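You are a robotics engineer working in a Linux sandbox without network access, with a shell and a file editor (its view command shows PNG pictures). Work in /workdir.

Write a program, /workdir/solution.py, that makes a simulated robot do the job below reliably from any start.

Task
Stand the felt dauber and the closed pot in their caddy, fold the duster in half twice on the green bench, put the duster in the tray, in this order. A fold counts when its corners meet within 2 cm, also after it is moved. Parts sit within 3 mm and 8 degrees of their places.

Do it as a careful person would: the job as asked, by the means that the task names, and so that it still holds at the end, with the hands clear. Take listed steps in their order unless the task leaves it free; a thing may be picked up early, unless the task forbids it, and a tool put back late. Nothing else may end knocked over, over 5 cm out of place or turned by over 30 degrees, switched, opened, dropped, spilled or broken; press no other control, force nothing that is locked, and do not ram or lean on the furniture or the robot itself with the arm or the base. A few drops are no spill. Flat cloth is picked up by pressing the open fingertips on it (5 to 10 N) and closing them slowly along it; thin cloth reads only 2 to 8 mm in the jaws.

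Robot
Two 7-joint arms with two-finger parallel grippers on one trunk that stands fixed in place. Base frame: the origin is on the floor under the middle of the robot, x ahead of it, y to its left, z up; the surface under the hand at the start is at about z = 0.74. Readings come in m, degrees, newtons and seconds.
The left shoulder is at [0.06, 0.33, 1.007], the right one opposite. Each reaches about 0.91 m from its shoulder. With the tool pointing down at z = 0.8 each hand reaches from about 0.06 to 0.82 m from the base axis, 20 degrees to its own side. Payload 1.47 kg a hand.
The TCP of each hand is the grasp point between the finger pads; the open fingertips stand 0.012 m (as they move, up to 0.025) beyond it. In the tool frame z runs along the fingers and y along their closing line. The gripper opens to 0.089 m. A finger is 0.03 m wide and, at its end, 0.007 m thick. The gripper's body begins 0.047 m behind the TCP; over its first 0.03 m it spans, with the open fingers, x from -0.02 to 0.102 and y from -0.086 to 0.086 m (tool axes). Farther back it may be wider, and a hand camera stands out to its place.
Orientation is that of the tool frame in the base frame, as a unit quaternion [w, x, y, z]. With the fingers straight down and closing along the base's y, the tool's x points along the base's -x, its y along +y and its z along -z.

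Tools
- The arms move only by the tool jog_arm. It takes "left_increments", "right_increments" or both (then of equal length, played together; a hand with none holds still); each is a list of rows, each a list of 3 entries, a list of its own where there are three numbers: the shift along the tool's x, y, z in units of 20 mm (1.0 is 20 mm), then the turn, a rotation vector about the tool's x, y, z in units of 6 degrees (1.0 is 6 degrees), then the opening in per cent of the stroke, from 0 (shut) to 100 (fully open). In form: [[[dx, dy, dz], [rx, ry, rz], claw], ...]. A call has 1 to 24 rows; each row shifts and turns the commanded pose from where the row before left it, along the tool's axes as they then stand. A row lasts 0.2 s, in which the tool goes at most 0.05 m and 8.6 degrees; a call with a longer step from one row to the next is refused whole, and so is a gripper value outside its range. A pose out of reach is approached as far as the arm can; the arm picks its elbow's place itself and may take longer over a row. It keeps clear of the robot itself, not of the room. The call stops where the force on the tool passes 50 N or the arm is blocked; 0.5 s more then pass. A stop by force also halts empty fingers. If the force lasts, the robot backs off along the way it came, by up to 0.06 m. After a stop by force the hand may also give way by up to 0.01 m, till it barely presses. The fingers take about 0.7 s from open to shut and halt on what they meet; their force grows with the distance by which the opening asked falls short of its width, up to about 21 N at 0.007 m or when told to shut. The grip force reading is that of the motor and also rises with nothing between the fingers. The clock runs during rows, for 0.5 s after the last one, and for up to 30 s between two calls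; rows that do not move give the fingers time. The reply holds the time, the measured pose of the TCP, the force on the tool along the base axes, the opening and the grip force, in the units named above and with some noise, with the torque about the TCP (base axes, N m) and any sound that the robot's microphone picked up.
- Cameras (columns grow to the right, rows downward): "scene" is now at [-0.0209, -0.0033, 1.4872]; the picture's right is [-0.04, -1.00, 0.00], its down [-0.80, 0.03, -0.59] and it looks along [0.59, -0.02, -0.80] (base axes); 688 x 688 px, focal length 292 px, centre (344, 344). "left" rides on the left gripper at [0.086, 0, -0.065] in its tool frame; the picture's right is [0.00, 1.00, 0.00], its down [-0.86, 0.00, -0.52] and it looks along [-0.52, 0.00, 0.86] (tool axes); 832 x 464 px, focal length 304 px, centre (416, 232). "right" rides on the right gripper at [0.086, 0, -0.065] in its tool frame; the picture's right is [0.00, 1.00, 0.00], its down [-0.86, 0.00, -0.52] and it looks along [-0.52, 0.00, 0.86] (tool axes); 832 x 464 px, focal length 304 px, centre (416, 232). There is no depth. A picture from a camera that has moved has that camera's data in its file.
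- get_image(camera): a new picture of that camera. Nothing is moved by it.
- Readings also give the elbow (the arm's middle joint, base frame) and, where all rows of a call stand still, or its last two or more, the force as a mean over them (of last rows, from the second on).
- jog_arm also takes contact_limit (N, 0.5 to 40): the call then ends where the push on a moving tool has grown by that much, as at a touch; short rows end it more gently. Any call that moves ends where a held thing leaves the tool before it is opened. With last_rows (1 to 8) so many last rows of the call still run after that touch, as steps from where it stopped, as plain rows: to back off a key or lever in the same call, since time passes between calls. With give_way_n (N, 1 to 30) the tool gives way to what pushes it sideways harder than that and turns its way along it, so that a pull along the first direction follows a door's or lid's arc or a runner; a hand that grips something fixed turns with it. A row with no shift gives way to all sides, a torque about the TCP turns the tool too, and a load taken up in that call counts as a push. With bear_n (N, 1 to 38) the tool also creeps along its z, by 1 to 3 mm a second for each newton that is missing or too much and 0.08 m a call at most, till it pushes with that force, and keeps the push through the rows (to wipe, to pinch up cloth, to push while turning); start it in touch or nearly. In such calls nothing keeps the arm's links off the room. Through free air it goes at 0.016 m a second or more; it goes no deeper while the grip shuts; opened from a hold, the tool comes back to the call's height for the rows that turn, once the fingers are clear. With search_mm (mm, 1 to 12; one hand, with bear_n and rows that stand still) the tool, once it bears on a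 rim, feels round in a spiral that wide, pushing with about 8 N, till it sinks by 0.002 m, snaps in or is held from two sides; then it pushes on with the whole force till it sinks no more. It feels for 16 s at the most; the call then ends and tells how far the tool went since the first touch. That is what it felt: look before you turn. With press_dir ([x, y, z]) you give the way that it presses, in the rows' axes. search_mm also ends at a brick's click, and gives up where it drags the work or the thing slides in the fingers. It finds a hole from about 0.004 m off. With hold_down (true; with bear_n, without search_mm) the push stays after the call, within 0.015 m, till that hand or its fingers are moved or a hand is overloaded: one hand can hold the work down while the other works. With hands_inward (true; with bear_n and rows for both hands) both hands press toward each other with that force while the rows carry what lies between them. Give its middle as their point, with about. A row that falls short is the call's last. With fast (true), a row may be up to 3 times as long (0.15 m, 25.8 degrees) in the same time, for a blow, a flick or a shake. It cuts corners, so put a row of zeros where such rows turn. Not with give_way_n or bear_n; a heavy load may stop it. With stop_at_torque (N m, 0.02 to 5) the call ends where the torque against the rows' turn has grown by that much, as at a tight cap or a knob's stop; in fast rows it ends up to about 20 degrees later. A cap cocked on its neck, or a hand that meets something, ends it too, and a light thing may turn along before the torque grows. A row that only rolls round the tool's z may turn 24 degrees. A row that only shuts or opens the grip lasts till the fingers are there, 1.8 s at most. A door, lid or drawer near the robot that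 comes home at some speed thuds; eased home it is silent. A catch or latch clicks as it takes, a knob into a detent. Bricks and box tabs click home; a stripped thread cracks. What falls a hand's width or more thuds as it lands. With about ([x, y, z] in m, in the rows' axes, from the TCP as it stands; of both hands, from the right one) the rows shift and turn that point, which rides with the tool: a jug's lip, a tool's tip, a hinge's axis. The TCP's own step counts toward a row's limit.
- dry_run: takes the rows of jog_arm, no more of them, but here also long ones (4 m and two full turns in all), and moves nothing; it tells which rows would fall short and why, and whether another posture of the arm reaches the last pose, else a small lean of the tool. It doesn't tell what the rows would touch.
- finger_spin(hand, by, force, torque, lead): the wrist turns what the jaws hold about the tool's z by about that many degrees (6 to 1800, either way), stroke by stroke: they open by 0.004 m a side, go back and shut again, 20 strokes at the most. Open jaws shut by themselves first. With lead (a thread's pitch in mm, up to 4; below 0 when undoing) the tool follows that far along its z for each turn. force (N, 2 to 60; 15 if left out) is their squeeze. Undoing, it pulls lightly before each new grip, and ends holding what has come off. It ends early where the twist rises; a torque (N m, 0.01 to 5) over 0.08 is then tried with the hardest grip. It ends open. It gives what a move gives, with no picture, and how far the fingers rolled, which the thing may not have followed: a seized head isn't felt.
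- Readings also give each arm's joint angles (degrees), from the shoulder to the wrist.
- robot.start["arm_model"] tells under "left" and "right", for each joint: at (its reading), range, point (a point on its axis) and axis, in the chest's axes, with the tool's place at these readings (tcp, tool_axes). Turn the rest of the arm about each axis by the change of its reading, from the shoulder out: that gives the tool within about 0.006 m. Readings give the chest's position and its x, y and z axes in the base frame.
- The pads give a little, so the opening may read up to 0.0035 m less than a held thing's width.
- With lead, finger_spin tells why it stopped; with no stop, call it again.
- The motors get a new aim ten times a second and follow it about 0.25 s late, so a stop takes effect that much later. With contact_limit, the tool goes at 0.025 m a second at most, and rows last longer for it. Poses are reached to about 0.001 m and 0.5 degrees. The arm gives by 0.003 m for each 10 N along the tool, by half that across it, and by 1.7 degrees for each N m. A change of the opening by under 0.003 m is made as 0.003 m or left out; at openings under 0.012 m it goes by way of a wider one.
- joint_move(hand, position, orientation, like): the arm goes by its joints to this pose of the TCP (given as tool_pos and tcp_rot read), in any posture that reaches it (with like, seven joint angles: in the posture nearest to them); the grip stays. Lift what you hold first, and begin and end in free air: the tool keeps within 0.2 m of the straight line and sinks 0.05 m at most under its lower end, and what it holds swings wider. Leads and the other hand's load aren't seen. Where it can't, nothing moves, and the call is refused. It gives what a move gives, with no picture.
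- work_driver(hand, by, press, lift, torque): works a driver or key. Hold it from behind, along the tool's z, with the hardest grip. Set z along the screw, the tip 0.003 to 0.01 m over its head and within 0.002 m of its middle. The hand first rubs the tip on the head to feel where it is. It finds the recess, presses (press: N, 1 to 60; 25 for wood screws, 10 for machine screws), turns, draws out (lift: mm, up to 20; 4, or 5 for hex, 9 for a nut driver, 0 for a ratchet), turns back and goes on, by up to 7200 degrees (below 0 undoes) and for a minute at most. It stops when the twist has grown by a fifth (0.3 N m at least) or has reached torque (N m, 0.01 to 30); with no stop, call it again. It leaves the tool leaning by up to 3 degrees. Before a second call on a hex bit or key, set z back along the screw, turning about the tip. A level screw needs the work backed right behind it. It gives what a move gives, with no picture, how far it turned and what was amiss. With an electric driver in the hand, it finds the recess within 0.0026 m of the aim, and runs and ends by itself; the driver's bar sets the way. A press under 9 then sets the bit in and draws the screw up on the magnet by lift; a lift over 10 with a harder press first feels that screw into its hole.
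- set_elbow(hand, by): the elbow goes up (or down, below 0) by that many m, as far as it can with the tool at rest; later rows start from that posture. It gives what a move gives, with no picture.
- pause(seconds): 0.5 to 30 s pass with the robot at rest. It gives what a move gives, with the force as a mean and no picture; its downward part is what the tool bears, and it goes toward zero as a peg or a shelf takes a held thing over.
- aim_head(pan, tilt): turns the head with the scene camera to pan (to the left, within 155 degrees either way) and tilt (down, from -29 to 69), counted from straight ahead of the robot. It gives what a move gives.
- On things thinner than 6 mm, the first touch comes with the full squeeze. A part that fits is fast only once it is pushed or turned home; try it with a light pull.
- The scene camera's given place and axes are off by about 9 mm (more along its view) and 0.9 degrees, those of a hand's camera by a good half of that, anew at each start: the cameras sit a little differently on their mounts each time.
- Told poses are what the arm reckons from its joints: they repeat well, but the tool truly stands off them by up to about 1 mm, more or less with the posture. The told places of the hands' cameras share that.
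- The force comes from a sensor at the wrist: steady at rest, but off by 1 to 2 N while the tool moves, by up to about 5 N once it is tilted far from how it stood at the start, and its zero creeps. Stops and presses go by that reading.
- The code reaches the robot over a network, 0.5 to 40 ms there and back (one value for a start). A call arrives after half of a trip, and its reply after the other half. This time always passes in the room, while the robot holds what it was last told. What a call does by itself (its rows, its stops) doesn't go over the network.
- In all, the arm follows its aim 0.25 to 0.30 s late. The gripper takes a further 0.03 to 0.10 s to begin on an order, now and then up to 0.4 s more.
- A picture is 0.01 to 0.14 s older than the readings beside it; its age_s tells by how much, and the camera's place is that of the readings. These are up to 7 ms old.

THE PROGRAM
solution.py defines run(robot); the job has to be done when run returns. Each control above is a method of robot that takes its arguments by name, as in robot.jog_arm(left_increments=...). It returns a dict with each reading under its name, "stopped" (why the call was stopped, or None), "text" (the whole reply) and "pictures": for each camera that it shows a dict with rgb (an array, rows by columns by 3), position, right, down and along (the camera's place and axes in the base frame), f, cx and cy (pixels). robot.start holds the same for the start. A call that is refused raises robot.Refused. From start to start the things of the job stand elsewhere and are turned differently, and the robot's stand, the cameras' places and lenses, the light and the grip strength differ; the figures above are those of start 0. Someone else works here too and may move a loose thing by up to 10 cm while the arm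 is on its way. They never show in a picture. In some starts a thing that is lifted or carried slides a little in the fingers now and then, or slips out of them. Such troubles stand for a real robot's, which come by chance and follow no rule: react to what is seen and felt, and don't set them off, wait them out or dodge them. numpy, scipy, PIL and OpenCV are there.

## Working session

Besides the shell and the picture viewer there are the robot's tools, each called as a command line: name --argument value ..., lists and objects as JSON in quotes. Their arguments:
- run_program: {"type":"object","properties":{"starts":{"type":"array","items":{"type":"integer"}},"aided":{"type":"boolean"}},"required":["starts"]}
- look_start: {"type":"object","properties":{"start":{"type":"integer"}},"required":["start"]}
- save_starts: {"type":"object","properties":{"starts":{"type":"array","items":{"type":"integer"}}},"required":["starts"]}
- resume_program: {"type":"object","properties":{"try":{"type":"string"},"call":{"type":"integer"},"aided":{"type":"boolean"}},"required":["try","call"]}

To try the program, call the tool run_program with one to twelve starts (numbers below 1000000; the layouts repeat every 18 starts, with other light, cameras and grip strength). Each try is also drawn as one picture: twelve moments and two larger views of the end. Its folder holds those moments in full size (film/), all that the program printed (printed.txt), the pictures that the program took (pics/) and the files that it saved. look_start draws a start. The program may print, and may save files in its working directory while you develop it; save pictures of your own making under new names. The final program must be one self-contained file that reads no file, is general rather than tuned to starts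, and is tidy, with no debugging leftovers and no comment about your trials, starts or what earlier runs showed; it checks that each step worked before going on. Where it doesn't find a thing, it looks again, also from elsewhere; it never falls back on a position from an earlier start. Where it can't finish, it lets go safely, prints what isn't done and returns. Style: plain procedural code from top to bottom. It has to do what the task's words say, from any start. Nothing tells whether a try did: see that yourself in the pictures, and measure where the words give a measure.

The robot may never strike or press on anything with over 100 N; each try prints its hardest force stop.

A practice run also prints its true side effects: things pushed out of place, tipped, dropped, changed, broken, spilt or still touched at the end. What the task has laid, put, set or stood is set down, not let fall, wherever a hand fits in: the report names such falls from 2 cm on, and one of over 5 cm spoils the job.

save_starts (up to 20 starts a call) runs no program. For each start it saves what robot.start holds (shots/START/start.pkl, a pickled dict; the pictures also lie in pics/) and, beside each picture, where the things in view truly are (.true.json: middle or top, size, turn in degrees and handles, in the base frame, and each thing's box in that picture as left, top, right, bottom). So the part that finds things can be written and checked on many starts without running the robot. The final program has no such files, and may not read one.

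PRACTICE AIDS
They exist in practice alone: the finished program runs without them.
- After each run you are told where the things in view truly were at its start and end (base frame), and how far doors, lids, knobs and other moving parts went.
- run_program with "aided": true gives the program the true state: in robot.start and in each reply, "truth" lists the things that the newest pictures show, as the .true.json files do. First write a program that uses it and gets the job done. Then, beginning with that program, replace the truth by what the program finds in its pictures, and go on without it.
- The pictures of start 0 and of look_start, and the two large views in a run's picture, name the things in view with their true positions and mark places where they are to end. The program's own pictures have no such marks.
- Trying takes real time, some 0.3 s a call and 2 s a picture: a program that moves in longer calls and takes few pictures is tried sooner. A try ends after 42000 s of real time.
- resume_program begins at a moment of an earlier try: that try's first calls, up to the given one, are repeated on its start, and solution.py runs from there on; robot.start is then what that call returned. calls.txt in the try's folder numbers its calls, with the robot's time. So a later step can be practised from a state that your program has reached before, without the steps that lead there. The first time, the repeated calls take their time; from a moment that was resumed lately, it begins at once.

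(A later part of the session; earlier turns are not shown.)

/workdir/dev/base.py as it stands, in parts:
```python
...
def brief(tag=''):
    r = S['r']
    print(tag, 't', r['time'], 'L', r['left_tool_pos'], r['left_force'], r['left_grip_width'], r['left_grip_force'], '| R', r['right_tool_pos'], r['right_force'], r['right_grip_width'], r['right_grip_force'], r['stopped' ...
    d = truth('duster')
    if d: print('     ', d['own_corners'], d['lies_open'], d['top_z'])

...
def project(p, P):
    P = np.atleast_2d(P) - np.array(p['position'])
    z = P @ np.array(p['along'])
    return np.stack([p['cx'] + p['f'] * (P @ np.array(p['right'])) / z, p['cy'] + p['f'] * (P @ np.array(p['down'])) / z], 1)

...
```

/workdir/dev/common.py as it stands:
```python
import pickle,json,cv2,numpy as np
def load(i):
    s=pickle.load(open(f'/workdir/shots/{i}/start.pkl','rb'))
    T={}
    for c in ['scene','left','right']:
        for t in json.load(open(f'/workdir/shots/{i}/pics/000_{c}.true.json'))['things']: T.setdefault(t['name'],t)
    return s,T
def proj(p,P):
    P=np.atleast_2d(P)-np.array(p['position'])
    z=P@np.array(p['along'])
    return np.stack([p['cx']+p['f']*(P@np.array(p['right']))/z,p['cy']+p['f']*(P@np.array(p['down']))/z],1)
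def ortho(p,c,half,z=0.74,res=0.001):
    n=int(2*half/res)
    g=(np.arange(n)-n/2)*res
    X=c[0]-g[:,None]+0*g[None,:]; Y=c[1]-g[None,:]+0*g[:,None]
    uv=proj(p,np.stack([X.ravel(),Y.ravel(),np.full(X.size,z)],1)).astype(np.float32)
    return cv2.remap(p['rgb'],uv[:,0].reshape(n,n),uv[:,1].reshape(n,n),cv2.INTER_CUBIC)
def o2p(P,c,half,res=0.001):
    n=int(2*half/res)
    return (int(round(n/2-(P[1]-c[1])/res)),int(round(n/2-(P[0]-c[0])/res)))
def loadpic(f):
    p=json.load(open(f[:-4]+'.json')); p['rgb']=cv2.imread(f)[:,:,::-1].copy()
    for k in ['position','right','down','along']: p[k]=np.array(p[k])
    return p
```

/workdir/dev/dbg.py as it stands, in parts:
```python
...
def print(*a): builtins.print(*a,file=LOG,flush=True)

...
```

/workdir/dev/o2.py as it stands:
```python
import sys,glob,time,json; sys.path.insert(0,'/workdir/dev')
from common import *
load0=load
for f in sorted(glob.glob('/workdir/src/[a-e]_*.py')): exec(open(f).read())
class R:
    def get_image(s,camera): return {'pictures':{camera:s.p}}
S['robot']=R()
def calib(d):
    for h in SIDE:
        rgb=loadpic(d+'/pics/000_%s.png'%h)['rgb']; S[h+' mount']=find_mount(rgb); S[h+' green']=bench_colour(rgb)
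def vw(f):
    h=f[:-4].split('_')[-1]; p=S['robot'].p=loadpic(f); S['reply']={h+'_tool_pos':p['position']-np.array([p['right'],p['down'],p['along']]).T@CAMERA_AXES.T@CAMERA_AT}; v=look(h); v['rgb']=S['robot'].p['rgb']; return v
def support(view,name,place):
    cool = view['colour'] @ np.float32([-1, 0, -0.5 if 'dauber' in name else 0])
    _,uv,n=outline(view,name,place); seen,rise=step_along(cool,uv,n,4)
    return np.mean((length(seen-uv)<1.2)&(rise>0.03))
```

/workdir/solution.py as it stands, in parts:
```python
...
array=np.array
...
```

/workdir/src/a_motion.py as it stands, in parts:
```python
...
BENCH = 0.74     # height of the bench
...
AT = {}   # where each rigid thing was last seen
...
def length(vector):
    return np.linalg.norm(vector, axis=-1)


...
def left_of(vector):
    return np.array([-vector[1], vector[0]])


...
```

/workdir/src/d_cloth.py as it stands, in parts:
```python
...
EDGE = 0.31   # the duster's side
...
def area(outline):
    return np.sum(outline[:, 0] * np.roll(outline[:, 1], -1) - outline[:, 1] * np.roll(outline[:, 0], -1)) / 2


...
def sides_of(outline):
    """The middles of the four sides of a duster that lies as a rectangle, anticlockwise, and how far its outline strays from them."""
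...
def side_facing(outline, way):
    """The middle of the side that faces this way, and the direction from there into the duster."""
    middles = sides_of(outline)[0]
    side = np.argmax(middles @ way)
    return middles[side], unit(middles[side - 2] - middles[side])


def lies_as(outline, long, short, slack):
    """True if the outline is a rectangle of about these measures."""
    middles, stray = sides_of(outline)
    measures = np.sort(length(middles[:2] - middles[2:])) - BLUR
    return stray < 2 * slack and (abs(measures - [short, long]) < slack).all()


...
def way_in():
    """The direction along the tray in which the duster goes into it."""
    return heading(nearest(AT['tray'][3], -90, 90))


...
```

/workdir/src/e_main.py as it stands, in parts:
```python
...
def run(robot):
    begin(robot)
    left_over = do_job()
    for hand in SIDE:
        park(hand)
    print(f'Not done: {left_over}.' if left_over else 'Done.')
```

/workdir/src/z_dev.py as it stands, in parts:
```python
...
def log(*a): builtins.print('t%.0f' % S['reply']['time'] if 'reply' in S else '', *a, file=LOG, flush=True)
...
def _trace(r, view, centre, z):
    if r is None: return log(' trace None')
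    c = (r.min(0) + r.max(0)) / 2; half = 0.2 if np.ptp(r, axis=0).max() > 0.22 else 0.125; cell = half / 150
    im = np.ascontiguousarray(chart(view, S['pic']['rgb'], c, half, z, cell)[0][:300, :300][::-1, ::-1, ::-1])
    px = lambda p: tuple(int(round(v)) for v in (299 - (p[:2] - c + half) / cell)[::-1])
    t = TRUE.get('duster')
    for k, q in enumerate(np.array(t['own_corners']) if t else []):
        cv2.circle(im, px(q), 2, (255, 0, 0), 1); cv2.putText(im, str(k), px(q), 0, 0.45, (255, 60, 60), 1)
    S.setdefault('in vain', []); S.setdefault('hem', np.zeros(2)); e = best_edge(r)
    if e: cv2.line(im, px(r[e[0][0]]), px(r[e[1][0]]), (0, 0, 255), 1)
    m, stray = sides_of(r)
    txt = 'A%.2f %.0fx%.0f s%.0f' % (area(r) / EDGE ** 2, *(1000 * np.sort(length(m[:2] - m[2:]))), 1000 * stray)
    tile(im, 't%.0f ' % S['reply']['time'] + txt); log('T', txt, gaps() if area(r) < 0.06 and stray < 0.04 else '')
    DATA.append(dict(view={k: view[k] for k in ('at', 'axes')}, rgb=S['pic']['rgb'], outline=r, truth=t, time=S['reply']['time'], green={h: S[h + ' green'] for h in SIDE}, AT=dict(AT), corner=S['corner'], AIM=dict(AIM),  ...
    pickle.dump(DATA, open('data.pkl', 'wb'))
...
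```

View /workdir/dev/v.jpg

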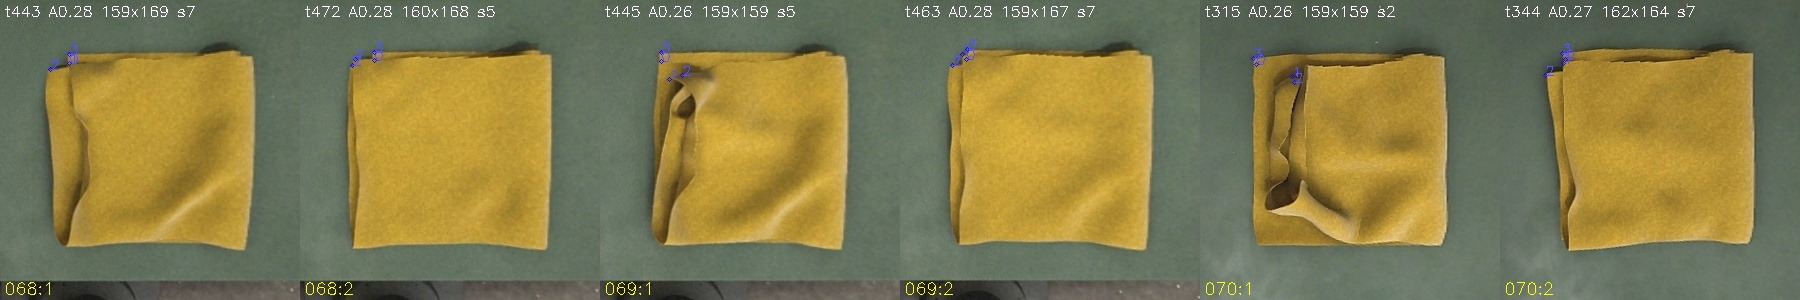

